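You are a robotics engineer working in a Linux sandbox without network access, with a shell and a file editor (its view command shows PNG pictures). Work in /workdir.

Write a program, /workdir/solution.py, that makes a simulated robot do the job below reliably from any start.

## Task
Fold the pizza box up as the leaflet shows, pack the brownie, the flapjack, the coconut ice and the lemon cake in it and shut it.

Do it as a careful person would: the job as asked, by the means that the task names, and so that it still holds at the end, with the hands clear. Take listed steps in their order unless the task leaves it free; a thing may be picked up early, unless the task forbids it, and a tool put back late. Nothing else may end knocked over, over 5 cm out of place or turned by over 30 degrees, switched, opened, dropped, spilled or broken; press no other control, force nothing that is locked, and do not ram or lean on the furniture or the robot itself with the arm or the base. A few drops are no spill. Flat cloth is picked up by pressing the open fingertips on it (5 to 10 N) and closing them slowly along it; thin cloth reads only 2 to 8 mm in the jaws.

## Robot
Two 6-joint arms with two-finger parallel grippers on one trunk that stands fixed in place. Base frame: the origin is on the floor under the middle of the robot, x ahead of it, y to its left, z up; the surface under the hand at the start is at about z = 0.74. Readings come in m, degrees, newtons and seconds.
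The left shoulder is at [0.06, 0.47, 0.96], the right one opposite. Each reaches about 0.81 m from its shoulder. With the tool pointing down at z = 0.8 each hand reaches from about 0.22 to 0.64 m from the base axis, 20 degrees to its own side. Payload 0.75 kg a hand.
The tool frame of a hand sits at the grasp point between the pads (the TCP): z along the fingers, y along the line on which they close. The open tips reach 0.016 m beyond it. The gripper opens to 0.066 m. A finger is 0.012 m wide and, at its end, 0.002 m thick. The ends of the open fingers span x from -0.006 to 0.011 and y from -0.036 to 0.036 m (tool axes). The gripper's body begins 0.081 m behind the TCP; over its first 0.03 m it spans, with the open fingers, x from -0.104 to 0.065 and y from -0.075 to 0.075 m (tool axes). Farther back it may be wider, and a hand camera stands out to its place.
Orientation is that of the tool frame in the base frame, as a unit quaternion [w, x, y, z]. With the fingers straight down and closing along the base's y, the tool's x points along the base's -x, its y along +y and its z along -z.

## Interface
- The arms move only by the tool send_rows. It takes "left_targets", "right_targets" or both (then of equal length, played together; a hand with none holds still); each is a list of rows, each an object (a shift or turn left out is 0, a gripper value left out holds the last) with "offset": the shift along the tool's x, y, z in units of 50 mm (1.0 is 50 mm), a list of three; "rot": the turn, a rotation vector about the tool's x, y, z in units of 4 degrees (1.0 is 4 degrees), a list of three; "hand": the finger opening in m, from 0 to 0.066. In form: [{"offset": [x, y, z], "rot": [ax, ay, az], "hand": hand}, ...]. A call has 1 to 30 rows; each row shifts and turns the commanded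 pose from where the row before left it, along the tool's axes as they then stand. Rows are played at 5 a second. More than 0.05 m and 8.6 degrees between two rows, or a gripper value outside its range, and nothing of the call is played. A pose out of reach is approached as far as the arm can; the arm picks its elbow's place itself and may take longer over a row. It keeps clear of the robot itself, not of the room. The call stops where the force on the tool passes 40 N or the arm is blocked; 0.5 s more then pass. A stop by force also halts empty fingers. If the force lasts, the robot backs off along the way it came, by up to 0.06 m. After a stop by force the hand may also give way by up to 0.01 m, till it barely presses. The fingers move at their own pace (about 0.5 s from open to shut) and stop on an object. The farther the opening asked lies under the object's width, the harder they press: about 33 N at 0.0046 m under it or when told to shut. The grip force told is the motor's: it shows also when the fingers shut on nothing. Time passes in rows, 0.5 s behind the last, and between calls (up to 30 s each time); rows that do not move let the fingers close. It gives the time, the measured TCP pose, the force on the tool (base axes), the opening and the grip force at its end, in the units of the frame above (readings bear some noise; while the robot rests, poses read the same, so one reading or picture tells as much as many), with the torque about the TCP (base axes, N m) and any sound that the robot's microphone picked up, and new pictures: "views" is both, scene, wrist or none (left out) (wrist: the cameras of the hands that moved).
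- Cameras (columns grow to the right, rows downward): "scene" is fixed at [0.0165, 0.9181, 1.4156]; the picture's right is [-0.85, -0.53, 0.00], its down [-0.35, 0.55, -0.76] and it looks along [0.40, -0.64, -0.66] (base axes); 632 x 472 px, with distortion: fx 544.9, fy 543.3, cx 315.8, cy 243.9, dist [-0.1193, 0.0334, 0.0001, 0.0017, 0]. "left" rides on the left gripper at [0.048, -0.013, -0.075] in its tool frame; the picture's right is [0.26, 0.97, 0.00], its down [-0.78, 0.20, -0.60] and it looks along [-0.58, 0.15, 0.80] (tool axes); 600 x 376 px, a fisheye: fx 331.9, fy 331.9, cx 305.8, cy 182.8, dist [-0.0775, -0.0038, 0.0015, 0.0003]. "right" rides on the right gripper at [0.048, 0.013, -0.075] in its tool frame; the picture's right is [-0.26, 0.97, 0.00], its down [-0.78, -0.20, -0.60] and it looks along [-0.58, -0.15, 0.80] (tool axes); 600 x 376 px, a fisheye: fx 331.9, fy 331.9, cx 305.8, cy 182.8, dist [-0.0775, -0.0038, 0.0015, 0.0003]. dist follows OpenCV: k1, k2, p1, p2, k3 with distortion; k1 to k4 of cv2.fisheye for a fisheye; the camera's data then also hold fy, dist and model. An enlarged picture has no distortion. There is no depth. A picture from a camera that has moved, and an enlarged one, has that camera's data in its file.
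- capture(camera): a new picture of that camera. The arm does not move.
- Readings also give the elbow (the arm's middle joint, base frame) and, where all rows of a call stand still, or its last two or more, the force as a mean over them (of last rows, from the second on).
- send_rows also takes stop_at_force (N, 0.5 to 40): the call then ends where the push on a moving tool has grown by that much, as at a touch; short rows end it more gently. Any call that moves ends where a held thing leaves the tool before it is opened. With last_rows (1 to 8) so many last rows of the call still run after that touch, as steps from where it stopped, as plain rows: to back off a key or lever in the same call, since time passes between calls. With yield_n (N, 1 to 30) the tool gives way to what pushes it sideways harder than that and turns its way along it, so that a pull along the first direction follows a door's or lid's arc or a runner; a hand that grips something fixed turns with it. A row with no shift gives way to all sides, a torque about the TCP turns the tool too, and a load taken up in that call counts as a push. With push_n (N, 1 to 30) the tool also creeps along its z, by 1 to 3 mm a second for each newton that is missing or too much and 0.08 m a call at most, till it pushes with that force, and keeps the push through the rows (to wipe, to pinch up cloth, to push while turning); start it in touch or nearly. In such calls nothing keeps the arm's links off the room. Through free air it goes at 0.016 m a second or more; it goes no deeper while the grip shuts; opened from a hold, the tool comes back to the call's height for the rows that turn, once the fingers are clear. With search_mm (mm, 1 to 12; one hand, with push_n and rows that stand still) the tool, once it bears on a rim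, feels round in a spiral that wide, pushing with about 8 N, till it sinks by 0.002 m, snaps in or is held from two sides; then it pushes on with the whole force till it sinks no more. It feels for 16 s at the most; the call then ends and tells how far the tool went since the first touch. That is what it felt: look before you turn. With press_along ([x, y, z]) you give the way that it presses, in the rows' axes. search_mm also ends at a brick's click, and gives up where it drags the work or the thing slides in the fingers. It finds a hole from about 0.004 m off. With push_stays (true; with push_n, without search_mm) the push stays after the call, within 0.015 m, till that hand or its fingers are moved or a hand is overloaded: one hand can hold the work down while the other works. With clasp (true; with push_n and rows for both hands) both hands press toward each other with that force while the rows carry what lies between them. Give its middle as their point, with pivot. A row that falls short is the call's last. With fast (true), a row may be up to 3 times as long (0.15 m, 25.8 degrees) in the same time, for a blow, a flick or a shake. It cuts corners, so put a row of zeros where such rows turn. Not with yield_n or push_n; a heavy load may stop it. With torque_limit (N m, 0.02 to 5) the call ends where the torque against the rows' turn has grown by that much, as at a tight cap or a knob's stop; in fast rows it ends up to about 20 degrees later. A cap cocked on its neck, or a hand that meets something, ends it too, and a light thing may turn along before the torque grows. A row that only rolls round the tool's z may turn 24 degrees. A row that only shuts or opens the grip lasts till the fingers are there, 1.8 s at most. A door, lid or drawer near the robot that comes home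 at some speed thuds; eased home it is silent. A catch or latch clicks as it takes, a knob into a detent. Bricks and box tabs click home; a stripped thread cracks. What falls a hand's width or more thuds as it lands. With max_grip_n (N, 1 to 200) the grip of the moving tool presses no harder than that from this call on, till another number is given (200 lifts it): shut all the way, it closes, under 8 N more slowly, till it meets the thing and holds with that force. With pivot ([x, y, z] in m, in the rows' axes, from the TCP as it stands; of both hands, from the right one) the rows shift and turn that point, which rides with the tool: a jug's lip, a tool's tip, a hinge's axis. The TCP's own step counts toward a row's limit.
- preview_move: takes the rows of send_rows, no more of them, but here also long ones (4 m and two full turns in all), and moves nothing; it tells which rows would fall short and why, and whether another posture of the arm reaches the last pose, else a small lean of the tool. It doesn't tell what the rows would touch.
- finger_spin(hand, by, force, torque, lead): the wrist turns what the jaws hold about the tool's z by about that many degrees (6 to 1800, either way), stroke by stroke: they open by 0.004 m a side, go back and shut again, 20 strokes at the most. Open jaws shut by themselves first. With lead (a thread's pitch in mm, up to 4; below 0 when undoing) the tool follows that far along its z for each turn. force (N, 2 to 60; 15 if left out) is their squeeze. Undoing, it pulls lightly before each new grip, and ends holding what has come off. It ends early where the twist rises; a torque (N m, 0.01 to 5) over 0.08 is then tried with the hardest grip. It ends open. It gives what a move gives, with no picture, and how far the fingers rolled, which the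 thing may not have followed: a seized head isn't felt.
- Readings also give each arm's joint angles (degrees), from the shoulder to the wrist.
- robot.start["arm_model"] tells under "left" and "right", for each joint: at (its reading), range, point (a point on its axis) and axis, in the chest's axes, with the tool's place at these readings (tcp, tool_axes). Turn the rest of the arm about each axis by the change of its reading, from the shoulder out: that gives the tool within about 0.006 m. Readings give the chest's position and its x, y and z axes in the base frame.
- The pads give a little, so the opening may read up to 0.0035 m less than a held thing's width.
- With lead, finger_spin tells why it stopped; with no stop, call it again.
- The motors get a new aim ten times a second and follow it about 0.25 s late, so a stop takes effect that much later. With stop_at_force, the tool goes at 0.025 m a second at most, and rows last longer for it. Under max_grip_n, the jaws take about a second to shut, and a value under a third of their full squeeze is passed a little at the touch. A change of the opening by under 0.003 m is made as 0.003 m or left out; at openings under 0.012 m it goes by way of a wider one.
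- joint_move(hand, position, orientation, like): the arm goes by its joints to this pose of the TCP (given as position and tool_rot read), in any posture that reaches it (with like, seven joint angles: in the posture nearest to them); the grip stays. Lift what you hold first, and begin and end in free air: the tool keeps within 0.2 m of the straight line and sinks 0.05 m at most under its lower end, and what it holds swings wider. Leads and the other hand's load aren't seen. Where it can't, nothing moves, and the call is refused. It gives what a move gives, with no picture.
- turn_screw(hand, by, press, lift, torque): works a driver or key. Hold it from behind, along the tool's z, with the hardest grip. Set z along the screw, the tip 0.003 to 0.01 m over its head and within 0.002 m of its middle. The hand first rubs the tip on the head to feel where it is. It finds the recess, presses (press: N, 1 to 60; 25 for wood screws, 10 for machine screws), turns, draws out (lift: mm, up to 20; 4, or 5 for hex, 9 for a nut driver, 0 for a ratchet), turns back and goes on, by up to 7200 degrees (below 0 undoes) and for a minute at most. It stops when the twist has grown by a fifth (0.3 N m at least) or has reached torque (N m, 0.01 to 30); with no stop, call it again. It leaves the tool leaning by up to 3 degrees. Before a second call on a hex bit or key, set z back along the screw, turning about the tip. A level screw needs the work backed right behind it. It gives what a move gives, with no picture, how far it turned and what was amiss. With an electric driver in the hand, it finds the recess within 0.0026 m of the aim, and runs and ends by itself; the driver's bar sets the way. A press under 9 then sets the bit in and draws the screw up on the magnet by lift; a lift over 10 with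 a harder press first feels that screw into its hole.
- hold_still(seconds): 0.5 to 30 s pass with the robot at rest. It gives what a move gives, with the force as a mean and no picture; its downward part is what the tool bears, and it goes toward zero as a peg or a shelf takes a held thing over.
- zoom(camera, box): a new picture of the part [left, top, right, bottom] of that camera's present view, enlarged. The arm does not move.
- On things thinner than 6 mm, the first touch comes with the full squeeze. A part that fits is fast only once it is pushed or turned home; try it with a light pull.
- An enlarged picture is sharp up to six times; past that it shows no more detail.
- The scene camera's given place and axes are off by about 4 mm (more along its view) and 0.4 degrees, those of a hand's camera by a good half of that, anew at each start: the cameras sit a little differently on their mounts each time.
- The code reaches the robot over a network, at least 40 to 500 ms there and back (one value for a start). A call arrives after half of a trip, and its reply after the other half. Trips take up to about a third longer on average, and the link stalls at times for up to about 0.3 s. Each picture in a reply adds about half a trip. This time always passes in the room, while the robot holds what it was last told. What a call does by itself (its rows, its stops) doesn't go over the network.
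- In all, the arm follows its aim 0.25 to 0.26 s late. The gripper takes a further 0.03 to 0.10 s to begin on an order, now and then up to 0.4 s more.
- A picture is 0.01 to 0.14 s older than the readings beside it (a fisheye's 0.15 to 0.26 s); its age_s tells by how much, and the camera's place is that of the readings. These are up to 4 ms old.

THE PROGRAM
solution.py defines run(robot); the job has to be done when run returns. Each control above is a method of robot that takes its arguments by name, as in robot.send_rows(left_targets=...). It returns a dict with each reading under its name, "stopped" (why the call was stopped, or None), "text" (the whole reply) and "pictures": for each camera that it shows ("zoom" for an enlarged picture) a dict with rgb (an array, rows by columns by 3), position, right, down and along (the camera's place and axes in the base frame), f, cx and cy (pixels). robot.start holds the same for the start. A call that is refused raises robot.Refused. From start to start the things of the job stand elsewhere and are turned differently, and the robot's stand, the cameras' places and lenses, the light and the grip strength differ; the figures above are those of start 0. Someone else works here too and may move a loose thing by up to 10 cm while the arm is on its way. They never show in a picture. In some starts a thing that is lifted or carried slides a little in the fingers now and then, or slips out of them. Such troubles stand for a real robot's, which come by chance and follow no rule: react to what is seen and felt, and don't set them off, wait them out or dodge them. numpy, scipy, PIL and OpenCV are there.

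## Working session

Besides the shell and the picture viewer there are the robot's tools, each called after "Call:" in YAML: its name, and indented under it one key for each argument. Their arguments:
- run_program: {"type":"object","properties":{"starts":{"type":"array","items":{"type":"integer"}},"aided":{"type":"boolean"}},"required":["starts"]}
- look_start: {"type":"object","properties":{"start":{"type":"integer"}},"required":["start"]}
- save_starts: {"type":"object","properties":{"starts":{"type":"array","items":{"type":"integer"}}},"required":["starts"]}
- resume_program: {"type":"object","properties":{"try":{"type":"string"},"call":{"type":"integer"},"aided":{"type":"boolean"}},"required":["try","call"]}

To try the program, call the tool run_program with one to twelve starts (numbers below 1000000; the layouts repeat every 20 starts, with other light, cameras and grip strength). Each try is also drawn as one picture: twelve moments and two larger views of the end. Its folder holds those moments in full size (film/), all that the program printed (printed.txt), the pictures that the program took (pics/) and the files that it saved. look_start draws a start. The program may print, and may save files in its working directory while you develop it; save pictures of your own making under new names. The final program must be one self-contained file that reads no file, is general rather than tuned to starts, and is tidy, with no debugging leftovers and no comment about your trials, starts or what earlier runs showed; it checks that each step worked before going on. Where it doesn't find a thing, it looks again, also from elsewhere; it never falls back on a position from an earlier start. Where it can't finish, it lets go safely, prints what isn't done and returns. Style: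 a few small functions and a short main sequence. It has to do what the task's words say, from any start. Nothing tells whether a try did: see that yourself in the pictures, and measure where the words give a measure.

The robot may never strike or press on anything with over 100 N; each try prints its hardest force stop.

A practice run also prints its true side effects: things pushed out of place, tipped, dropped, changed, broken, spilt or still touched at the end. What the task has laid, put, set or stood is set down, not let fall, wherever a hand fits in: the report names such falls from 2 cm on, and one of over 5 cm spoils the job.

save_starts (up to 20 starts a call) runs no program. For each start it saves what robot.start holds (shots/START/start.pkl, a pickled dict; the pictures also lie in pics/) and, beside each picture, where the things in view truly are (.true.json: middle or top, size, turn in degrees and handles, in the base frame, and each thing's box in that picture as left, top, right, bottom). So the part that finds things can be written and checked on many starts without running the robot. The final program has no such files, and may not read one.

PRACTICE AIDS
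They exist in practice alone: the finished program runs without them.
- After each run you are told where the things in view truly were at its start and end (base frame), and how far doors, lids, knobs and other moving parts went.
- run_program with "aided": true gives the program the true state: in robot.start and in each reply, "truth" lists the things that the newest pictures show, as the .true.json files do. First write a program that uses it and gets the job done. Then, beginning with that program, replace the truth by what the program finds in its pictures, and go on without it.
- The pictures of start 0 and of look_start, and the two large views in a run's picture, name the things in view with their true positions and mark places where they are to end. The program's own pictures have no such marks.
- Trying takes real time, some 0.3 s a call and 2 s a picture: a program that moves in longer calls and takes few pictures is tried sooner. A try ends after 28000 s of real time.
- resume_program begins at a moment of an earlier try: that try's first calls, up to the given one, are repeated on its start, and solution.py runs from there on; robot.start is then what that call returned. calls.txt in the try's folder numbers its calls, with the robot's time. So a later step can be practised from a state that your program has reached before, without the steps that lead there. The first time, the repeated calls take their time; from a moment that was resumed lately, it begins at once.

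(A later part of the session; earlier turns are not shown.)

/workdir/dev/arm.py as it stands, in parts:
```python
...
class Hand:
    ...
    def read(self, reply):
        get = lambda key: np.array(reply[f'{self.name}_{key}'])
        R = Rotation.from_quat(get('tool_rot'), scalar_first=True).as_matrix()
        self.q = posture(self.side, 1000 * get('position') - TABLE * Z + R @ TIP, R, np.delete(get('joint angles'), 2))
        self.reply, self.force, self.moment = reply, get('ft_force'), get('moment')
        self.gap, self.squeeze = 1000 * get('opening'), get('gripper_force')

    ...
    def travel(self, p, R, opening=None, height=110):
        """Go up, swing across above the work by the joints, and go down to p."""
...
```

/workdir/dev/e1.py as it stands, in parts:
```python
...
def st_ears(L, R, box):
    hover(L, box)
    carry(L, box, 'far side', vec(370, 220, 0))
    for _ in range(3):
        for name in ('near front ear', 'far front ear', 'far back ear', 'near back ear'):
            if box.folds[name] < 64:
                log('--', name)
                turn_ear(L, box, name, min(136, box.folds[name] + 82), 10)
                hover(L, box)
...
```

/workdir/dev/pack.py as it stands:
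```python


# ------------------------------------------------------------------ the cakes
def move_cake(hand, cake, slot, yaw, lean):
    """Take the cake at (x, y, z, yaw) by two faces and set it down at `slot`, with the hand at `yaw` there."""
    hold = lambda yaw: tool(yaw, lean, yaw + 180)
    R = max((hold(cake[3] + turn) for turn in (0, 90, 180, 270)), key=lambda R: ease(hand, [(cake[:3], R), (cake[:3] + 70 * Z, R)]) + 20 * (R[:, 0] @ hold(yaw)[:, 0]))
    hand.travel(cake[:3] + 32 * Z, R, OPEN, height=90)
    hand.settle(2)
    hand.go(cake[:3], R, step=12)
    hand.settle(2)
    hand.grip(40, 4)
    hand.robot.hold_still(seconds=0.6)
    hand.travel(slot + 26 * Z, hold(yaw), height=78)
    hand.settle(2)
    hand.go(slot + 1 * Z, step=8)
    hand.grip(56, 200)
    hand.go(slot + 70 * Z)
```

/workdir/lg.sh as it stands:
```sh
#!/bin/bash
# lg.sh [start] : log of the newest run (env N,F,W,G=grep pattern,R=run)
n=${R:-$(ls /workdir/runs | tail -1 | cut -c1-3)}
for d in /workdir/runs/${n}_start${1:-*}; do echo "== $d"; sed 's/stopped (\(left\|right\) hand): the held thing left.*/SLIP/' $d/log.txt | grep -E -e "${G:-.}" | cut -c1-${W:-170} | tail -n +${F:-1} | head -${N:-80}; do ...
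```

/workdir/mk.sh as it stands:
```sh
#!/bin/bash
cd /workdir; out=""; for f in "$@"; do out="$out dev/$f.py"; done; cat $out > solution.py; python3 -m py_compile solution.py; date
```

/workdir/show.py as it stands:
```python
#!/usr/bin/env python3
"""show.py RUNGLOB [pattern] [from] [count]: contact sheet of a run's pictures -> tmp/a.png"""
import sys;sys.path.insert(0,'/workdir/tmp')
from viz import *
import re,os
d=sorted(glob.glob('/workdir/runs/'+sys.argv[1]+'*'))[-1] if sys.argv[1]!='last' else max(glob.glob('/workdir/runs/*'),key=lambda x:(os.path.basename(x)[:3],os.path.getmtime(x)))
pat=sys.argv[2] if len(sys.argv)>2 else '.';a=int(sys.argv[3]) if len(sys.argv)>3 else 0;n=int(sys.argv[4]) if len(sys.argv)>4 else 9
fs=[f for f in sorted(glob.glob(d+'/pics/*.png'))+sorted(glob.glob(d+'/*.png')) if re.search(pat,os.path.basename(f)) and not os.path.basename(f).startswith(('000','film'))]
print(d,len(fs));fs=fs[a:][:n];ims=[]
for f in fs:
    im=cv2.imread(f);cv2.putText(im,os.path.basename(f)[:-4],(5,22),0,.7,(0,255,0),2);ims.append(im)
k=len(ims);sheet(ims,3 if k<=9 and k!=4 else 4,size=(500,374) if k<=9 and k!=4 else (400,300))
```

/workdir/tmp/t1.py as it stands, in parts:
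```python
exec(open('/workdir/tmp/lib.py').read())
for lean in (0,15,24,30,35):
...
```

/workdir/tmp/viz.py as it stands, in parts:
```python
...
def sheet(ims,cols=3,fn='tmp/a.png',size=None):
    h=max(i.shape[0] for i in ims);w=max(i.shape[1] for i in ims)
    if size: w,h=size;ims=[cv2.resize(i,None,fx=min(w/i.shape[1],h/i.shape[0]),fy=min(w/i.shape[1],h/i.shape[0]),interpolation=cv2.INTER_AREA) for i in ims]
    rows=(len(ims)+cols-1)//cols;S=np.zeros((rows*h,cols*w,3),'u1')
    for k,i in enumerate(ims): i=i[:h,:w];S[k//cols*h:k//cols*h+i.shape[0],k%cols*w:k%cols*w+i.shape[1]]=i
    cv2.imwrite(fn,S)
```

View /workdir/runs/050_start38/film.png

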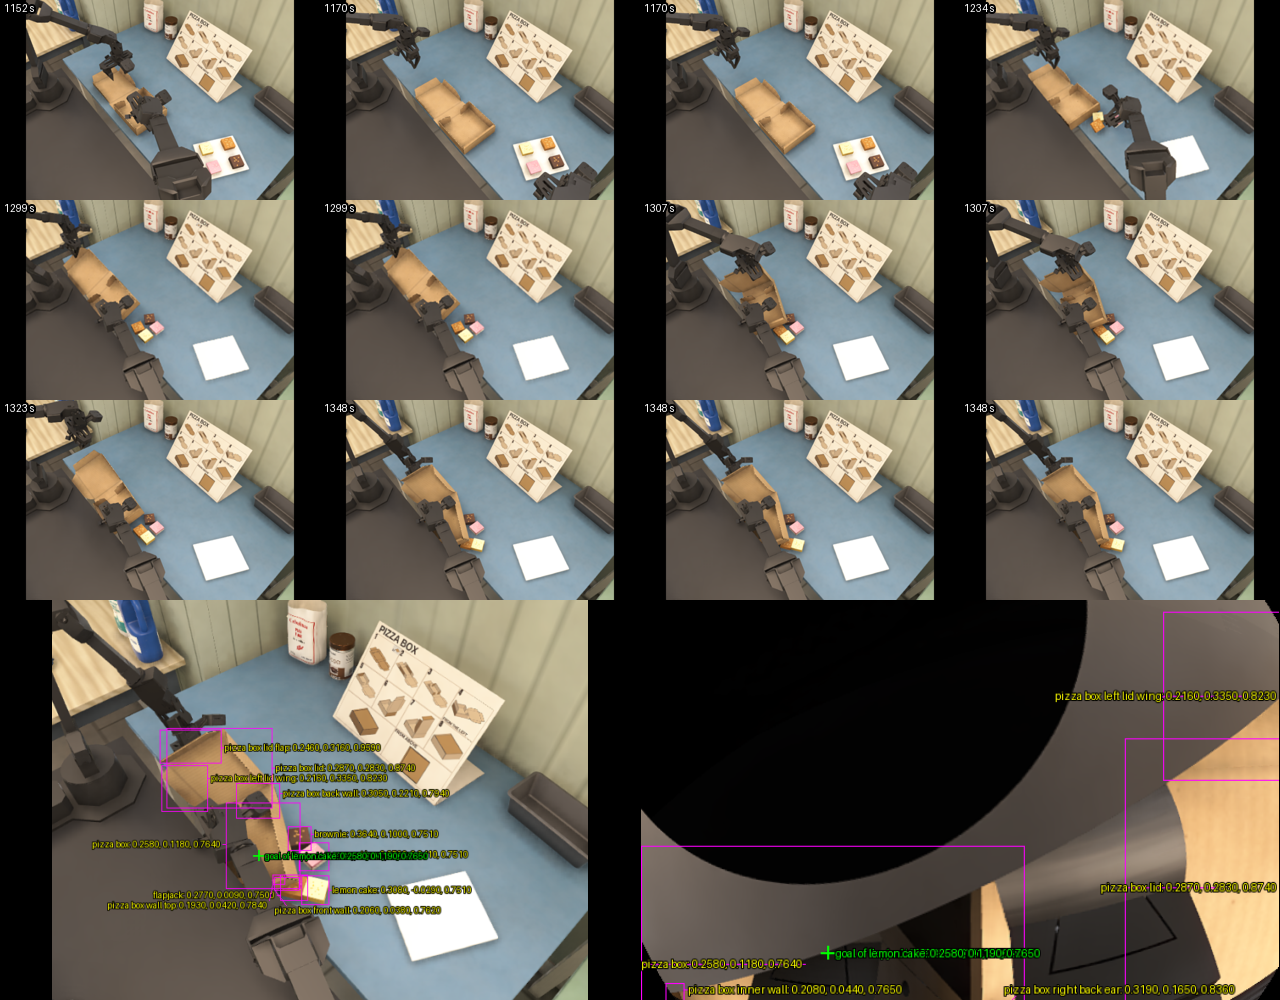

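```bash
cd /workdir; N=200 W=150 ./lg.sh 38 | grep -v "^r#.*@\(4\|5\)..,-[123]" | head -130
```

```text
== /workdir/runs/050_start38
--- pack
r#858 @270,-400,200 e-1,2,-3 F2,1,0 M1,-3 a2,-2 g66.0/0 F=90 nf=90 T=78 I=101 NS=89 ff=90 FS=89 nb=98 fb=98 fw=84 nw=83 fl=55 [356,161,0] 
l#859 @270,162,110 e-2,1,1 F-1,3,-1 M-2,-2 a-3,-0 g33.8/0 
l#860 @270,162,80 e-2,0,1 F1,-0,2 M4,0 a-1,0 g33.8/0 
l#861 @270,162,30 e-2,0,-1 F-0,-1,1 M1,-1 a-1,1 g33.8/0 
l#862 @270,162,30 e-2,2,-3 F2,0,2 M26,-13 a5,2 g1.9/33 
l#863 @235,72,30 e1,1,-3 F-1,4,3 M17,-8 a4,-1 g1.8/33 [324,71,1] 
l#864 @235,72,30 e0,-0,-3 F-1,3,1 M6,-17 a3,1 g1.8/33 [323,70,1] 
l#865 @235,72,30 e0,-0,-3 F-2,4,1 M-2,1 a4,2 g19.8/0 
l#866 @235,72,80 e0,-0,-1 F0,0,-2 M-2,-1 a0,1 g19.8/0 
l#867 @322,222,130 e-2,1,2 F2,-2,-1 M2,3 a1,1 g65.9/0 
  seen [ 0.6  1.1 -0.2] n 108 [323.  70.   1.] {'F': 90, 'nf': 90, 'T': 78, 'I': 101, 'NS': 90, 'ff': 90, 'FS': 89, 'nb': 98, 'fb': 98, 'fw': 84, 'nw'
l#870 @270,400,200 e2,-2,-0 F3,-2,0 M2,-3 a0,-3 g65.9/0 
  STOP stopped in row 1 (right hand): the held thing left the tool; the commanded pose is now the ['1,0,-0', '1,1,-3']
r#886 @354,100,15 e8,-0,5 F-1,-6,6 M4,9 a7,-5 g38.4/6 [277,258,3] 
r#887 @354,100,15 e9,-0,5 F-2,-6,5 M5,8 a2,-4 g56.3/0 [276,264,3] 
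r#888 @354,100,84 e1,2,2 F1,-0,-2 M2,0 a2,-2 g56.4/0 
brownie [0.366, 0.099, 0.751] -117.0 [354.2  99.5  14. ]
r#903 @292,99,78 e-4,3,-1 F-2,-5,1 M4,-3 a-3,2 g41.5/4 
r#904 @292,99,40 e-4,0,-0 F0,0,0 M-6,2 a-4,-0 g41.5/3 
r#905 @292,99,40 e-2,-1,-3 F-1,-2,1 M-4,0 a-4,2 g41.5/3 
r#906 @292,99,40 e-1,1,-1 F-1,-2,-2 M3,0 a0,1 g41.5/3 
r#907 @292,99,40 e1,2,-1 F2,5,-1 M-4,1 a3,0 g41.5/3 
r#908 @292,99,40 e1,-0,-2 F2,4,-2 M1,3 a1,-1 g41.5/3 
r#909 @292,99,15 e1,1,0 F0,-1,4 M-4,6 a4,-1 g41.5/3 [276,265,3] 
r#910 @292,99,15 e-0,-2,-6 F-0,-1,1 M-2,2 a-4,3 g56.5/0 
r#911 @292,99,84 e2,2,-1 F0,-0,-1 M1,1 a3,-2 g56.5/0 
flapjack [0.296, 0.102, 0.763] -89.0 [292.2  98.7  14. ]
r#918 @355,44,78 e-3,-1,-2 F-2,-4,-0 M-5,-5 a-3,2 g42.3/3 
r#919 @355,44,40 e-1,0,-3 F1,0,0 M-4,5 a-4,2 g42.3/2 
r#920 @355,44,40 e-2,1,-4 F2,4,-1 M-3,0 a-2,1 g42.3/2 
r#921 @355,44,40 e-2,-0,-4 F3,4,-3 M0,0 a-3,1 g42.3/3 
r#922 @355,44,40 e-1,-2,-2 F2,3,-2 M3,0 a-3,2 g42.3/2 
r#923 @355,44,40 e0,-1,-0 F0,1,-2 M2,0 a-0,1 g42.3/2 
r#924 @355,44,15 e1,-1,1 F-0,-2,1 M-1,1 a-1,1 g42.3/3 
r#925 @355,44,15 e2,-0,1 F-1,1,2 M-4,3 a1,-1 g56.3/0 
r#926 @355,44,84 e2,0,0 F-1,-0,-1 M2,-2 a-2,0 g56.3/0 
coconut ice [0.359, 0.041, 0.751] -179.0 [355.   43.6  14. ]
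r#928 @329,141,90 e-2,2,-2 F-3,-6,0 M-1,-2 a-0,3 g66.0/0 
r#929 @329,141,51 e-1,-0,-1 F1,1,1 M-4,3 a-3,1 g66.0/0 
r#930 @329,141,19 e-1,1,2 F-2,-5,6 M-8,-10 a-2,-1 g65.9/0 
r#931 @329,141,19 e-1,1,2 F-0,-0,2 M-7,-13 a0,-1 g66.0/0 
r#932 @329,141,19 e-1,1,2 F0,3,2 M-12,-7 a0,-1 g66.0/0 
r#933 @329,141,19 e-0,2,2 F1,3,2 M-7,-6 a3,-1 g66.0/0 
r#934 @329,141,19 e0,2,1 F3,7,2 M-10,-15 a7,-3 g65.9/0 
r#935 @329,141,19 e2,0,2 F0,3,2 M-11,1 a6,-3 g42.6/3 
r#937 @293,43,78 e4,3,-2 F3,3,-0 M0,1 a-1,-1 g42.3/3 
r#938 @293,43,40 e2,1,-1 F-1,-1,0 M2,-4 a-4,1 g42.3/2 
r#939 @293,43,40 e0,-2,-6 F2,3,-1 M-3,0 a-6,4 g42.3/3 
r#940 @293,43,40 e-0,-2,-2 F2,4,-3 M-4,2 a-2,2 g42.3/2 
r#941 @293,43,40 e-0,-1,-2 F-0,1,-2 M-5,1 a-0,-0 g42.3/3 
r#942 @293,43,40 e-1,-0,-1 F1,1,-2 M2,3 a-1,-2 g42.3/2 
r#943 @293,43,15 e0,1,2 F-2,-1,3 M-12,4 a3,-4 g42.6/3 
r#944 @293,43,15 e1,1,0 F-1,0,1 M1,4 a2,-4 g55.5/0 
r#945 @293,43,84 e-2,2,-3 F-0,0,-2 M3,-3 a2,-2 g55.5/0 
lemon cake [0.296, 0.04, 0.751] -89.0 [293.   42.7  14. ]
r#947 @270,-400,200 e1,4,2 F2,1,0 M3,-5 a-1,-2 g65.5/0 
l#948 @322,171,130 e-1,0,-4 F-3,2,0 M6,4 a3,3 g65.9/0 
  seen [  29.2 -194.5   -0.4] n 11 [276. 265.   3.] {'F': 90, 'nf': 90, 'T': 78, 'I': 101, 'NS': 89, 'ff': 90, 'FS': 89, 'nb': 97, 'fb': 98, 'fw': 84,
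l#951 @189,260,110 e3,-5,-3 F2,-2,0 M0,1 a2,2 g33.9/0 
  REACH ["left hand out of reach, approached as far as the arm can: row 1 (row 1: the arm would meet the robot's body; short by 0.019 m and 1.0 degree
l#953 @191,256,96 e-0,-0,-0 F1,-1,0 M0,-1 a-0,0 g33.9/0 
  REACH ["left hand out of reach, approached as far as the arm can: row 1 (row 1: the arm would meet the robot's body; short by 0.033 m and 1.0 degree
l#955 @192,255,96 e-0,-0,0 F-0,-1,-0 M4,1 a-0,-0 g33.9/0 
l#956 @192,255,96 e0,-0,0 F0,-1,-1 M3,-1 a-1,-1 g0.0/26 
  REACH ["left hand out of reach, approached as far as the arm can: row 2 (row 2: the arm would meet the robot's body; short by 0.007 m and 0.0 degree
l#958 @191,258,71 e-0,-0,-0 F0,-2,-0 M5,2 a1,1 g0.0/26 
l#959 @191,258,71 e-0,-0,-0 F-0,-1,-1 M3,2 a1,1 g0.0/25 
l#960 @191,258,71 e4,-0,0 F5,0,1 M2,9 a-1,-5 g19.4/0 
l#961 @191,258,121 e1,0,-1 F1,1,-1 M-2,0 a1,-1 g20.0/0 
l#962 @355,315,130 e-2,-1,-2 F-1,1,0 M0,1 a-1,1 g66.0/0 
  seen [  79. -100.   -3.] n 0 [276. 265.   3.] {'F': 90, 'nf': 90, 'T': 78, 'I': 101, 'NS': 89, 'ff': 90, 'FS': 89, 'nb': 97, 'fb': 98, 'fw': 84, 'nw
CKPT pack 964
--- lift
r#965 @192,211,110 e-4,1,-1 F-2,-6,-1 M-6,-9 a-0,2 g0.0/25 
r#966 @192,211,98 e-3,1,-10 F1,3,0 M-2,-2 a-6,2 g0.0/24 
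r#967 @192,211,61 e-3,2,-0 F0,1,2 M-9,-1 a1,1 g0.0/24 
r#968 @192,211,61 e-0,-0,2 F-2,-4,-1 M5,-2 a-5,0 g0.0/25 
r#969 @192,211,54 e4,-10,-28 F-1,3,13 M-32,10 a-34,-18 g0.0/24 [279,264,4 tilt21] 
l#970 @256,643,110 e1,-1,0 F-1,-1,0 M5,3 a1,-0 g34.0/0 [279,264,4 tilt20] 
l#971 @256,643,92 e1,-2,0 F1,0,2 M-4,6 a-1,-0 g34.0/0 
l#972 @259,595,23 e2,1,2 F1,-0,-0 M-1,3 a0,1 g34.0/0 [279,263,4 tilt20] 
l#973 @259,595,23 e1,-5,3 F-1,1,9 M-19,4 a-12,2 g4.4/20 fl=52 
l#974 @259,588,64 e-0,-1,-0 F2,-5,-4 M-11,-24 a-3,4 g4.3/20 lid=3 nw=56 fl=57 [282,264,2 tilt25] 
l#975 @260,574,103 e-2,5,-3 F2,-1,-6 M4,-15 a6,10 g3.9/18 nw=-5 fl=63 [283,262,0 tilt28] 
l#976 @261,553,140 e-1,12,3 F2,1,-2 M2,-14 a18,2 g3.5/17 nw=-37 fl=69 [284,258,-4 tilt30] 
l#977 @262,526,172 e-0,12,2 F0,0,-3 M3,-1 a21,3 g3.0/17 fl=76 [278,242,-8 tilt32] 
l#978 @264,494,199 e2,14,4 F0,1,-2 M1,6 a26,-1 g2.7/17 lid=7 nw=-27 fl=77 [279,230,-11 tilt31] 
l#979 @266,458,219 e6,11,5 F-2,3,-2 M13,10 a25,-9 g2.5/19 lid=15 nw=-9 fl=75 [284,219,-15 tilt29] 
l#980 @268,418,234 e5,9,6 F-3,4,-1 M7,-1 a19,-8 g2.3/18 lid=31 fl=70 [287,213,-18 tilt26] 
l#981 @270,380,244 e3,6,5 F-4,4,-1 M16,4 a14,-3 g2.6/20 lid=48 fl=58 [290,207,-20 tilt25] 
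l#982 @272,341,247 e-0,4,3 F-5,4,-0 M23,8 a13,5 g3.1/21 lid=63 fl=46 [293,201,-23 tilt24] 
l#983 @274,311,244 e-3,3,3 F-6,5,-1 M28,6 a14,7 g3.5/22 lid=75 fl=35 [294,197,-25 tilt23] 
l#984 @275,294,240 e-3,1,2 F-4,5,-2 M29,31 a11,8 g3.9/22 lid=82 fl=27 [296,195,-26 tilt22] 
l#987 @264,487,203 e-0,0,-1 F0,-1,0 M13,20 a4,2 g2.6/20 lid=34 fl=64 [291,226,-12 tilt31] 
l#988 @264,487,203 e0,-0,-1 F2,-1,0 M4,4 a2,-2 g39.6/0 lid=32 fl=56 [286,225,-9 tilt20] 
l#989 @265,468,264 e1,1,0 F0,1,-1 M4,-2 a-0,-1 g39.6/0 
l#991 @256,644,260 e1,-0,-1 F-1,-3,-0 M5,1 a3,4 g65.6/0 
l#992 @256,644,49 e-3,-1,-0 F-0,-0,1 M-4,4 a-3,-0 g65.6/0 [286,225,-9 tilt21] 
l#993 @260,569,49 e-1,0,-0 F1,2,-1 M-2,0 a-3,1 g65.6/0 
l#994 @262,541,102 e-2,-0,-1 F1,2,-2 M7,-4 a2,0 g65.6/0 lid=36 
l#995 @264,497,144 e-1,2,0 F2,2,-0 M5,-1 a2,0 g65.6/0 lid=48 [286,218,-11 tilt21] 
l#996 @267,443,171 e-0,2,1 F2,2,-1 M4,-3 a4,-1 g65.6/0 lid=62 [288,207,-14 tilt21] 
l#997 @270,384,180 e-1,2,1 F2,1,1 M-5,-1 a3,-2 g65.6/0 lid=82 [290,205,-16 tilt20] 
l#998 @272,340,173 e-0,0,0 F0,1,0 M1,1 a-0,-2 g65.6/0 lid=87 [291,194,-16 tilt21] 
  REACH ["right hand out of reach, approached as far as the arm can: row 1 (row 1: the arm would meet the robot's body; short by 0.024 m and 3.0 degre
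r#1000 @201,196,18 e-0,1,1 F0,0,-0 M0,-1 a1,0 g0.0/25 [291,193,-16 tilt21] 
l#1001 @272,340,173 e-1,-0,0 F0,2,1 M-1,-2 a-0,-0 g65.6/0 
l#1002 @273,328,169 e1,1,-0 F1,2,1 M-1,3 a-1,-2 g65.5/0 lid=91 [291,192,-17 tilt21] 
l#1003 @273,316,163 e1,2,-1 F1,2,1 M-5,1 a-1,-3 g65.5/0 B=10 lid=93 [293,189,-19 tilt22] 
l#1004 @274,305,157 e3,3,1 F1,4,4 M-14,-3 a-2,-4 g65.5/0 [294,181,-23 tilt24] 
l#1005 @274,294,149 e-1,1,1 F0,1,2 M4,3 a-0,2 g65.6/0 lid=87 [278,149,-26 tilt28] 
l#1006 @275,284,141 e-1,3,-0 F-2,1,0 M-6,1 a-1,5 g65.6/0 B=8 lid=77 [264,123,-33 tilt35] 
l#1007 @275,276,133 e-0,1,-0 F-2,1,0 M4,-2 a-1,-2 g65.5/0 lid=80 [262,118,-35 tilt35] 
l#1008 @276,268,123 e3,2,0 F-0,2,1 M-1,0 a0,-2 g65.5/0 lid=84 nw=-16 [262,117,-36 tilt35] 
l#1009 @276,267,109 e3,3,2 F1,2,3 M1,7 a-2,-1 g65.5/0 lid=86 nw=-18 [261,117,-36 tilt36] 
l#1010 @274,304,79 e0,1,3 F2,-0,2 M-3,6 a1,-1 g65.6/0 B=5 lid=70 nw=-9 [258,118,-34 tilt35] 
l#1011 @272,344,55 e-2,-0,0 F1,0,1 M-1,4 a-3,0 g65.6/0 lid=56 
CKPT lift 1012
--- tuck
TROUBLE the right arm cannot reach far enough
```

```bash
cd /workdir; N=200 W=250 ./lg.sh 38 | sed -n 13,34p; sed -n 870,890p runs/050_start38/calls.txt | cut -c1-200; ls runs/050_start38/pics | tail -20; ls runs/050_start38/film
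```

```text
  seen [ 0.6  1.1 -0.2] n 108 [323.  70.   1.] {'F': 90, 'nf': 90, 'T': 78, 'I': 101, 'NS': 90, 'ff': 90, 'FS': 89, 'nb': 98, 'fb': 98, 'fw': 84, 'nw': 83, 'fl': 55}
l#870 @270,400,200 e2,-2,-0 F3,-2,0 M2,-3 a0,-3 g65.9/0 
r#872 @499,-299,90 e-3,0,0 F-3,-1,1 M-1,6 a1,-1 g66.0/0 
r#873 @499,-299,51 e-3,-0,-3 F1,1,1 M-1,6 a1,-2 g66.0/0 
r#874 @499,-299,51 e-4,-0,-5 F-2,-1,0 M1,-2 a-1,2 g66.0/0 
r#875 @499,-299,51 e-0,-1,-1 F-1,-1,-0 M-4,-2 a1,2 g66.0/0 
r#876 @499,-299,19 e-1,-2,-4 F0,0,2 M-2,4 a-0,3 g66.0/0 
r#877 @499,-299,19 e-2,-1,-3 F-1,-1,-1 M1,-2 a0,6 g66.0/0 
r#878 @499,-299,19 e-1,-1,-3 F1,-1,-2 M0,-2 a-0,4 g66.0/0 
r#879 @499,-299,19 e-1,-1,-2 F1,-0,-2 M3,1 a-1,3 g66.0/0 
r#880 @499,-299,19 e1,1,-0 F3,1,-2 M0,3 a-0,-3 g66.0/0 
r#881 @499,-299,19 e1,1,0 F2,0,-1 M2,-1 a-0,-3 g43.7/7 
  STOP stopped in row 1 (right hand): the held thing left the tool; the commanded pose is now the ['1,0,-0', '1,1,-3']
r#884 @499,-298,31 e-2,0,0 F-2,-0,1 M-2,0 a1,3 g38.5/7 
r#886 @354,100,15 e8,-0,5 F-1,-6,6 M4,9 a7,-5 g38.4/6 [277,258,3] 
r#887 @354,100,15 e9,-0,5 F-2,-6,5 M5,8 a2,-4 g56.3/0 [276,264,3] 
r#888 @354,100,84 e1,2,2 F1,-0,-2 M2,0 a2,-2 g56.4/0 
brownie [0.366, 0.099, 0.751] -117.0 [354.2  99.5  14. ]
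r#890 @538,-220,90 e4,3,1 F4,1,-0 M1,3 a-2,-0 g66.0/0 
r#891 @538,-220,51 e1,2,-1 F1,0,1 M1,8 a-1,1 g66.0/0 
r#892 @538,-220,51 e1,2,-2 F3,2,-0 M-1,3 a0,1 g66.0/0 
r#893 @538,-220,51 e-2,-1,-4 F3,2,-1 M1,-1 a-3,4 g66.0/0 
870 1169.9 s send_rows
871 1170.0 s capture
872 1172.6 s send_rows
873 1173.5 s send_rows
874 1174.3 s send_rows
875 1175.0 s send_rows
876 1176.2 s send_rows
877 1177.0 s send_rows
878 1177.7 s send_rows
879 1178.5 s send_rows
880 1179.2 s send_rows
881 1181.2 s send_rows
882 1182.3 s hold_still
883 1183.0 s send_rows
884 1183.7 s joint_move
885 1190.3 s send_rows
886 1195.5 s send_rows
887 1196.4 s send_rows
888 1197.6 s send_rows
889 1197.6 s capture
890 1200.4 s send_rows
1035_left.json
1035_left.png
1057_scene.json
1057_scene.png
1062_scene.json
1062_scene.png
1084_scene.json
1084_scene.png
927_left.json
927_left.png
939_left.json
939_left.png
941_scene.json
941_scene.png
959_right.json
959_right.png
982_right.json
982_right.png
998_right.json
998_right.png
00_1152s.png
01_1170s.png
02_1170s.png
03_1234s.png
04_1299s.png
05_1299s.png
06_1307s.png
07_1307s.png
08_1323s.png
09_1348s.png
10_1348s.png
11_1348s.png
```

```bash
cd /workdir; python3 - <<'E'
s=open('dev/pack.py').read()
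s=s.replace("    hand.travel(slot + 26 * Z, hold(yaw), height=78)\n","    for _ in range(3):\n        if hand.travel(slot + 26 * Z, hold(yaw), height=78):\n            break\n")
open('dev/pack.py','w').write(s)
E
./mk.sh arm see cal ops lid pack dbg e_loc e1 e_run
```

```text
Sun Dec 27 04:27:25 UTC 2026
```

Call:
resume_program:
  try: "048_start38"
  call: 857
  aided: true

```text
start 38: the program ran to its end; ended at 1396 s after 182 calls; force stops 0; side effects: none; picture: runs/051_start38/film.png
truly, at the start (base frame, m): pizza box middle [0.392, 0.191, 0.741], turned 3.0 degrees; brownie middle [0.499, -0.299, 0.759], turned -117.0 degrees; pizza box inside top [0.392, 0.192, 0.743], turned 3.0 degrees; flapjack middle [0.537, -0.222, 0.759], turned -115.0 degrees; coconut ice middle [0.409, -0.255, 0.759], turned -113.0 degrees; lemon cake middle [0.448, -0.178, 0.759], turned -116.0 degrees; pizza box front wall middle [0.397, 0.074, 0.741], turned to -0.0 degrees (shut 90.0, open 0.0); pizza box left front ear middle [0.285, 0.068, 0.741], turned to -0.0 degrees (shut 90.0, open 0.0); pizza box wall top middle [0.398, 0.045, 0.741], turned to -0.0 degrees (shut 90.0, open 0.0); pizza box inner wall middle [0.399, 0.016, 0.741], turned to 0.0 degrees (shut 90.0, open 0.0); pizza box left side middle [0.28, 0.186, 0.741], turned to 0.0 degrees (shut 90.0, open 0.0); pizza box right front ear middle [0.509, 0.078, 0.741], turned to -0.0 degrees (shut 90.0, open 0.0); pizza box right side middle [0.504, 0.196, 0.741], turned to 0.0 degrees (shut 90.0, open 0.0); pizza box back wall middle [0.386, 0.308, 0.741], turned to -0.0 degrees (shut 90.0, open 0.0); pizza box left back ear middle [0.275, 0.302, 0.741], turned to 0.0 degrees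 (shut 90.0, open 0.0); square cake slab middle [0.473, -0.238, 0.744], turned -116.0 degrees
truly, at the end (base frame, m): pizza box middle [0.358, 0.189, 0.741], turned -2.0 degrees; pizza box inside top [0.358, 0.191, 0.743], turned -2.0 degrees; flapjack middle [0.332, 0.22, 0.754], turned -92.0 degrees; coconut ice middle [0.39, 0.157, 0.754], turned 178.0 degrees; lemon cake middle [0.329, 0.163, 0.754], turned -92.0 degrees; pizza box lid middle [0.358, 0.208, 0.831], turned to 68.7 degrees (shut 90.0, open 0.0); pizza box right lid wing middle [0.441, 0.193, 0.815], turned to 87.4 degrees (shut 90.0, open 0.0); pizza box left lid wing middle [0.275, 0.199, 0.815], turned to 87.4 degrees (shut 90.0, open 0.0); pizza box back wall middle [0.361, 0.283, 0.767], turned to 84.4 degrees (shut 90.0, open 0.0); pizza box lid flap middle [0.355, 0.113, 0.882], turned to -5.5 degrees (shut 90.0, open 0.0); pizza box right side middle [0.444, 0.186, 0.767], turned to 89.3 degrees (shut 90.0, open 0.0); pizza box left side middle [0.271, 0.192, 0.767], turned to 89.3 degrees (shut 90.0, open 0.0); pizza box wall top middle [0.354, 0.1, 0.793], turned to 77.8 degrees (shut 90.0, open 0.0); pizza box front wall middle [0.354, 0.097, 0.767], turned to 89.6 degrees (shut 90.0, open 0.0); square cake slab middle [0.473, -0.238, 0.744], turned -116.0 degrees; leaflet middle [0.797, 0.167, 0.873], turned -94.0 degrees
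truly, parts that move: pizza box front wall turns from 90 (shut) to 0 (open) degrees: -0 at the start, -0 to 90 on the way, 89.6 at the end; pizza box left front ear turns from 90 (shut) to 0 (open) degrees: -0 at the start, -0 to 89.7 on the way, 89.6 at the end; pizza box wall top turns from 90 (shut) to 0 (open) degrees: -0 at the start, -0 to 78.3 on the way, 77.8 at the end; pizza box inner wall turns from 90 (shut) to 0 (open) degrees: 0 at the start, 0 to 101.2 on the way, 101.2 at the end; pizza box left side turns from 90 (shut) to 0 (open) degrees: 0 at the start, 0 to 89.6 on the way, 89.3 at the end; pizza box right front ear turns from 90 (shut) to 0 (open) degrees: -0 at the start, -0 to 89.7 on the way, 89.6 at the end; pizza box right side turns from 90 (shut) to 0 (open) degrees: 0 at the start, 0 to 89.3 on the way, 89.3 at the end; pizza box back wall turns from 90 (shut) to 0 (open) degrees: -0 at the start, -0 to 90.8 on the way, 84.4 at the end
```

```bash
cd /workdir; N=300 W=150 ./lg.sh 38 | grep -E "STOP|^brownie|^flapj|^coco|^lemon"; N=300 W=150 ./lg.sh 38 | sed -n '/CKPT pack/,$p'; ./show.py last . 0 20 >/dev/null; ls runs/051_start38/pics
```

```text
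brownie [0.357, 0.099, 0.754] -89.0 [353.9  99.7  14. ]
  STOP stopped in row 1 (right hand): the held thing left the tool; the commanded pose is now the ['0,0,0', '2,0,-3']
flapjack [0.297, 0.1, 0.754] -90.0 [291.9  98.8  14. ]
coconut ice [0.357, 0.039, 0.754] -179.0 [354.7  43.7  14. ]
lemon cake [0.296, 0.043, 0.754] -89.0 [292.7  42.8  14. ]
CKPT pack 957
--- lift
r#958 @270,113,110 e-3,-0,0 F-2,-3,1 M-3,-4 a-0,1 g0.0/25 
r#959 @270,113,98 e-3,1,-1 F0,2,1 M-1,5 a2,1 g0.0/24 
r#960 @270,113,61 e-3,1,-3 F-0,0,1 M-5,0 a1,1 g0.0/24 
r#961 @270,113,61 e-1,-0,-3 F0,-1,-2 M3,-1 a-1,-1 g0.0/24 
r#962 @270,113,61 e0,-1,-2 F-0,-1,-2 M1,-6 a-3,-2 g0.0/24 
r#963 @270,113,54 e0,-1,-2 F-1,1,21 M10,22 a-8,-14 g0.0/25 
l#964 @360,541,110 e1,-1,-2 F-2,-2,1 M6,-6 a3,0 g33.9/0 
l#965 @360,541,92 e2,-1,-1 F-0,0,1 M0,6 a3,-1 g33.9/0 [356,161,0] 
l#966 @360,493,23 e2,-1,-0 F1,1,1 M-1,1 a-1,2 g33.9/0 
l#967 @360,493,23 e0,-3,-2 F1,2,5 M-2,14 a-1,3 g2.1/21 
l#968 @360,486,64 e-1,-2,-4 F1,-7,-3 M-26,-14 a-0,6 g2.2/20 lid=4 fl=52 
l#969 @360,472,103 e-1,0,-5 F1,-8,-4 M-26,-4 a4,6 g2.3/21 lid=7 
l#970 @359,451,140 e-0,1,-2 F-1,-7,-8 M-34,-8 a9,8 g2.3/21 [356,162,0 tilt1] 
l#971 @359,424,172 e2,4,-3 F-2,-5,-6 M-28,-5 a14,1 g2.3/21 lid=9 [358,161,-1 tilt2] 
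l#972 @359,391,198 e3,5,0 F-4,-4,-6 M-29,-4 a13,-3 g2.2/21 fl=54 [358,161,-2 tilt2] 
l#973 @359,355,219 e4,7,0 F-3,-0,-3 M-18,2 a18,-7 g2.1/20 fl=56 [359,160,-2 tilt2] 
l#974 @358,316,234 e4,6,1 F-2,1,-4 M-14,4 a15,-9 g2.1/20 [360,159,-2 tilt2] 
l#975 @358,278,244 e5,4,1 F-3,2,-4 M-2,5 a12,-8 g2.1/20 fl=46 [360,159,-3 tilt1] 
l#976 @358,239,247 e4,2,1 F-3,3,-3 M-5,-3 a12,-5 g2.1/20 fl=36 [360,158,-3 tilt1] 
l#977 @357,209,244 e2,-0,1 F-2,4,-3 M0,-8 a7,-4 g2.1/20 fl=28 [360,158,-2 tilt1] 
l#978 @357,191,240 e1,1,1 F-2,5,0 M7,6 a9,-6 g2.1/20 lid=14 fl=23 
l#981 @359,384,203 e3,-3,0 F3,-1,-0 M0,3 a4,-3 g2.1/20 lid=2 fl=55 [359,158,-2 tilt2] 
l#982 @359,384,203 e3,-2,0 F1,-1,-0 M0,-6 a1,-1 g40.1/0 lid=-0 fl=53 [359,158,-2] 
l#983 @359,365,264 e2,0,-1 F-0,0,-1 M-5,-3 a-0,-1 g40.1/0 
l#985 @360,542,260 e2,1,-1 F-0,0,2 M2,2 a4,1 g66.0/0 B=38 
l#986 @360,542,49 e2,-0,1 F1,0,1 M-2,11 a2,0 g66.0/0 
l#987 @360,467,49 e2,-1,-2 F2,1,-1 M-2,0 a-2,-0 g66.0/0 
l#988 @359,438,102 e1,-1,-1 F2,1,-2 M1,-8 a2,-1 g66.0/0 
l#989 @359,395,144 e0,-2,-1 F-1,1,-3 M2,-9 a1,-1 g66.0/0 lid=2 
l#990 @358,341,171 e0,-1,-2 F0,1,-3 M-2,-2 a2,-3 g66.0/0 lid=4 
l#991 @358,282,180 e0,1,0 F-3,1,-0 M8,-1 a-1,-4 g65.9/0 lid=5 
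l#992 @358,237,173 e-1,1,-2 F-2,2,0 M-3,-4 a3,-1 g65.9/0 lid=16 
r#993 @269,71,133 e-2,-1,-3 F2,4,-1 M2,0 a-2,6 g0.0/25 B=91 
l#994 @358,237,173 e0,0,-1 F-2,2,-0 M-1,0 a3,-2 g65.9/0 
l#995 @357,225,169 e-0,-0,-1 F-3,2,1 M3,0 a2,-3 g65.9/0 lid=22 
l#996 @357,213,163 e0,1,-1 F-2,2,0 M-1,0 a0,-4 g66.0/0 lid=27 
l#997 @357,202,157 e0,1,-2 F-2,2,1 M-2,1 a1,-4 g66.0/0 lid=32 
l#998 @357,192,149 e0,0,-3 F-2,2,1 M1,-3 a1,-4 g66.0/0 lid=38 
l#999 @357,182,141 e-0,0,-2 F-2,2,2 M-5,3 a0,-0 g65.9/0 lid=42 [359,157,-2] 
l#1000 @357,173,133 e-0,1,-1 F-3,2,0 M-6,4 a0,-2 g66.0/0 lid=47 nw=86 
l#1001 @357,165,123 e-0,1,-1 F-2,2,1 M-2,2 a2,1 g66.0/0 fw=86 lid=52 
l#1002 @357,165,109 e-0,-2,-0 F-2,1,2 M-7,1 a-2,-0 g66.0/0 lid=58 
l#1003 @357,201,79 e1,-6,2 F0,-2,7 M4,7 a-4,-3 g65.5/0 B=87 fb=96 lid=77 nw=87 
l#1004 @358,242,55 e0,-28,18 F-1,-9,26 M36,26 a-26,-15 g62.8/0 nb=89 fb=89 lid=88 fl=41 [359,159,-2 tilt4] 
CKPT lift 1005
--- tuck
r#1006 @356,99,150 e-0,-3,-1 F-2,-5,1 M5,6 a0,2 g66.0/0 [359,160,-2 tilt4] 
r#1007 @356,99,131 e0,-2,-1 F1,0,1 M-4,-1 a-1,1 g66.0/0 [359,161,-2 tilt4] 
r#1008 @356,99,99 e-1,-3,-0 F-0,1,0 M2,3 a-1,2 g66.0/0 [360,161,-2 tilt3] 
r#1009 @356,99,99 e-1,-3,-5 F-1,-1,2 M-2,-1 a-2,3 g66.0/0 
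r#1010 @356,99,99 e1,-2,-4 F-2,-5,-0 M3,4 a-3,1 g66.0/0 [360,162,-2 tilt3] 
r#1011 @356,99,99 e-1,0,-2 F0,-0,-2 M-3,4 a-4,2 g66.0/0 [360,162,-2 tilt2] 
r#1012 @356,99,99 e-1,1,-2 F3,6,-2 M0,2 a-1,-0 g66.0/0 fl=40 [360,163,-2 tilt2] 
r#1013 @356,96,85 e-2,3,4 F-1,1,2 M1,5 a4,-1 g66.0/0 
r#1015 @356,99,84 e-1,1,-4 F-2,-5,0 M6,3 a-4,1 g58.0/0 [360,164,-2 tilt1] 
r#1016 @356,103,86 e-1,2,-4 F-2,-5,0 M7,-5 a-3,2 g50.0/0 [360,165,-2 tilt1] 
r#1017 @356,105,87 e-1,2,-4 F-2,-5,0 M2,-7 a-4,3 g44.5/0 [360,165,-2] 
r#1019 @356,104,83 e-2,2,-8 F-0,0,0 M7,-1 a-5,2 g44.5/0 [360,166,-2] 
r#1020 @356,103,78 e-2,3,-5 F1,1,1 M-5,-2 a-3,0 g44.5/0 
r#1021 @356,101,71 e-2,4,-2 F1,3,8 M-19,4 a3,2 g44.1/0 lid=90 fl=23 [360,167,-2] 
r#1023 @356,76,75 e-1,4,-3 F3,6,-1 M-4,1 a-1,1 g44.5/0 
r#1024 @356,73,63 e-2,3,0 F-2,-0,0 M0,-5 a-1,3 g50.5/0 [361,168,-2] 
r#1025 @356,72,52 e-2,2,-1 F-1,2,2 M-4,3 a3,-0 g50.6/0 fl=27 
r#1026 @356,71,44 e-1,4,4 F-2,-4,8 M21,4 a6,-1 g50.6/0 fl=14 [361,169,-2] 
r#1027 @356,71,38 e-1,4,5 F-3,-5,10 M22,4 a5,2 g50.7/1 lid=92 fl=-20 
r#1030 @356,71,144 e1,3,-1 F1,1,-2 M1,1 a-2,2 g50.5/0 fl=-16 [361,171,-2] 
l#1031 @358,282,135 e2,-2,-1 F-0,0,-1 M-3,-1 a1,-2 g66.0/0 B=84 lid=69 fl=-6 [358,189,-2] 
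r#1032 @270,-400,200 e0,0,3 F2,0,1 M7,-4 a-0,-2 g66.0/0 
l#1033 @357,222,130 e0,0,-2 F-2,3,-0 M-5,-1 a4,1 g66.0/0 
  seen [  8.5 -26.5   0.5] n 40 [358. 189.  -2.] {'F': 90, 'nf': 90, 'T': 78, 'I': 101, 'NS': 89, 'ff': 90, 'FS': 89, 'B': 84, 'nb': 89, 'fb': 89, 'fw
l#1037 @360,249,130 e2,-0,-2 F1,-2,-0 M1,1 a3,-1 g66.0/0 
  seen [ 0.1  2.8 -0.3] n 78 [358. 189.  -2.] {'F': 90, 'nf': 90, 'T': 78, 'I': 101, 'NS': 89, 'ff': 90, 'FS': 89, 'B': 84, 'nb': 89, 'fb': 89, 'fw': 
CKPT tuck 1039
1013_right.json
1013_right.png
1017_left.json
1017_left.png
1028_left.json
1028_left.png
1051_scene.json
1051_scene.png
1056_scene.json
1056_scene.png
1077_scene.json
1077_scene.png
1086_right.json
1086_right.png
1090_right.json
1090_right.png
1094_right.json
1094_right.png
1100_right.json
1100_right.png
1107_left.json
1107_left.png
1111_left.json
1111_left.png
927_left.json
927_left.png
939_left.json
939_left.png
941_scene.json
941_scene.png
958_right.json
958_right.png
980_right.json
980_right.png
996_right.json
996_right.png
```

```bash
cd /workdir; python3 - <<'E'
import sys;sys.path.insert(0,'/workdir/tmp')
from viz import *
d='runs/051_start38/pics/'
ims=[]
for n in ('1051_scene','1056_scene','1077_scene','1086_right','1090_right','1094_right','1100_right','1107_left','996_right'):
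    im=cv2.imread(d+n+'.png')
    if 'scene' in n: im=im[100:380,60:430]
    cv2.putText(im,n,(5,22),0,.7,(0,255,0),2);ims.append(im)
sheet(ims,3,size=(500,374))
E
```

```text
(no output)
```

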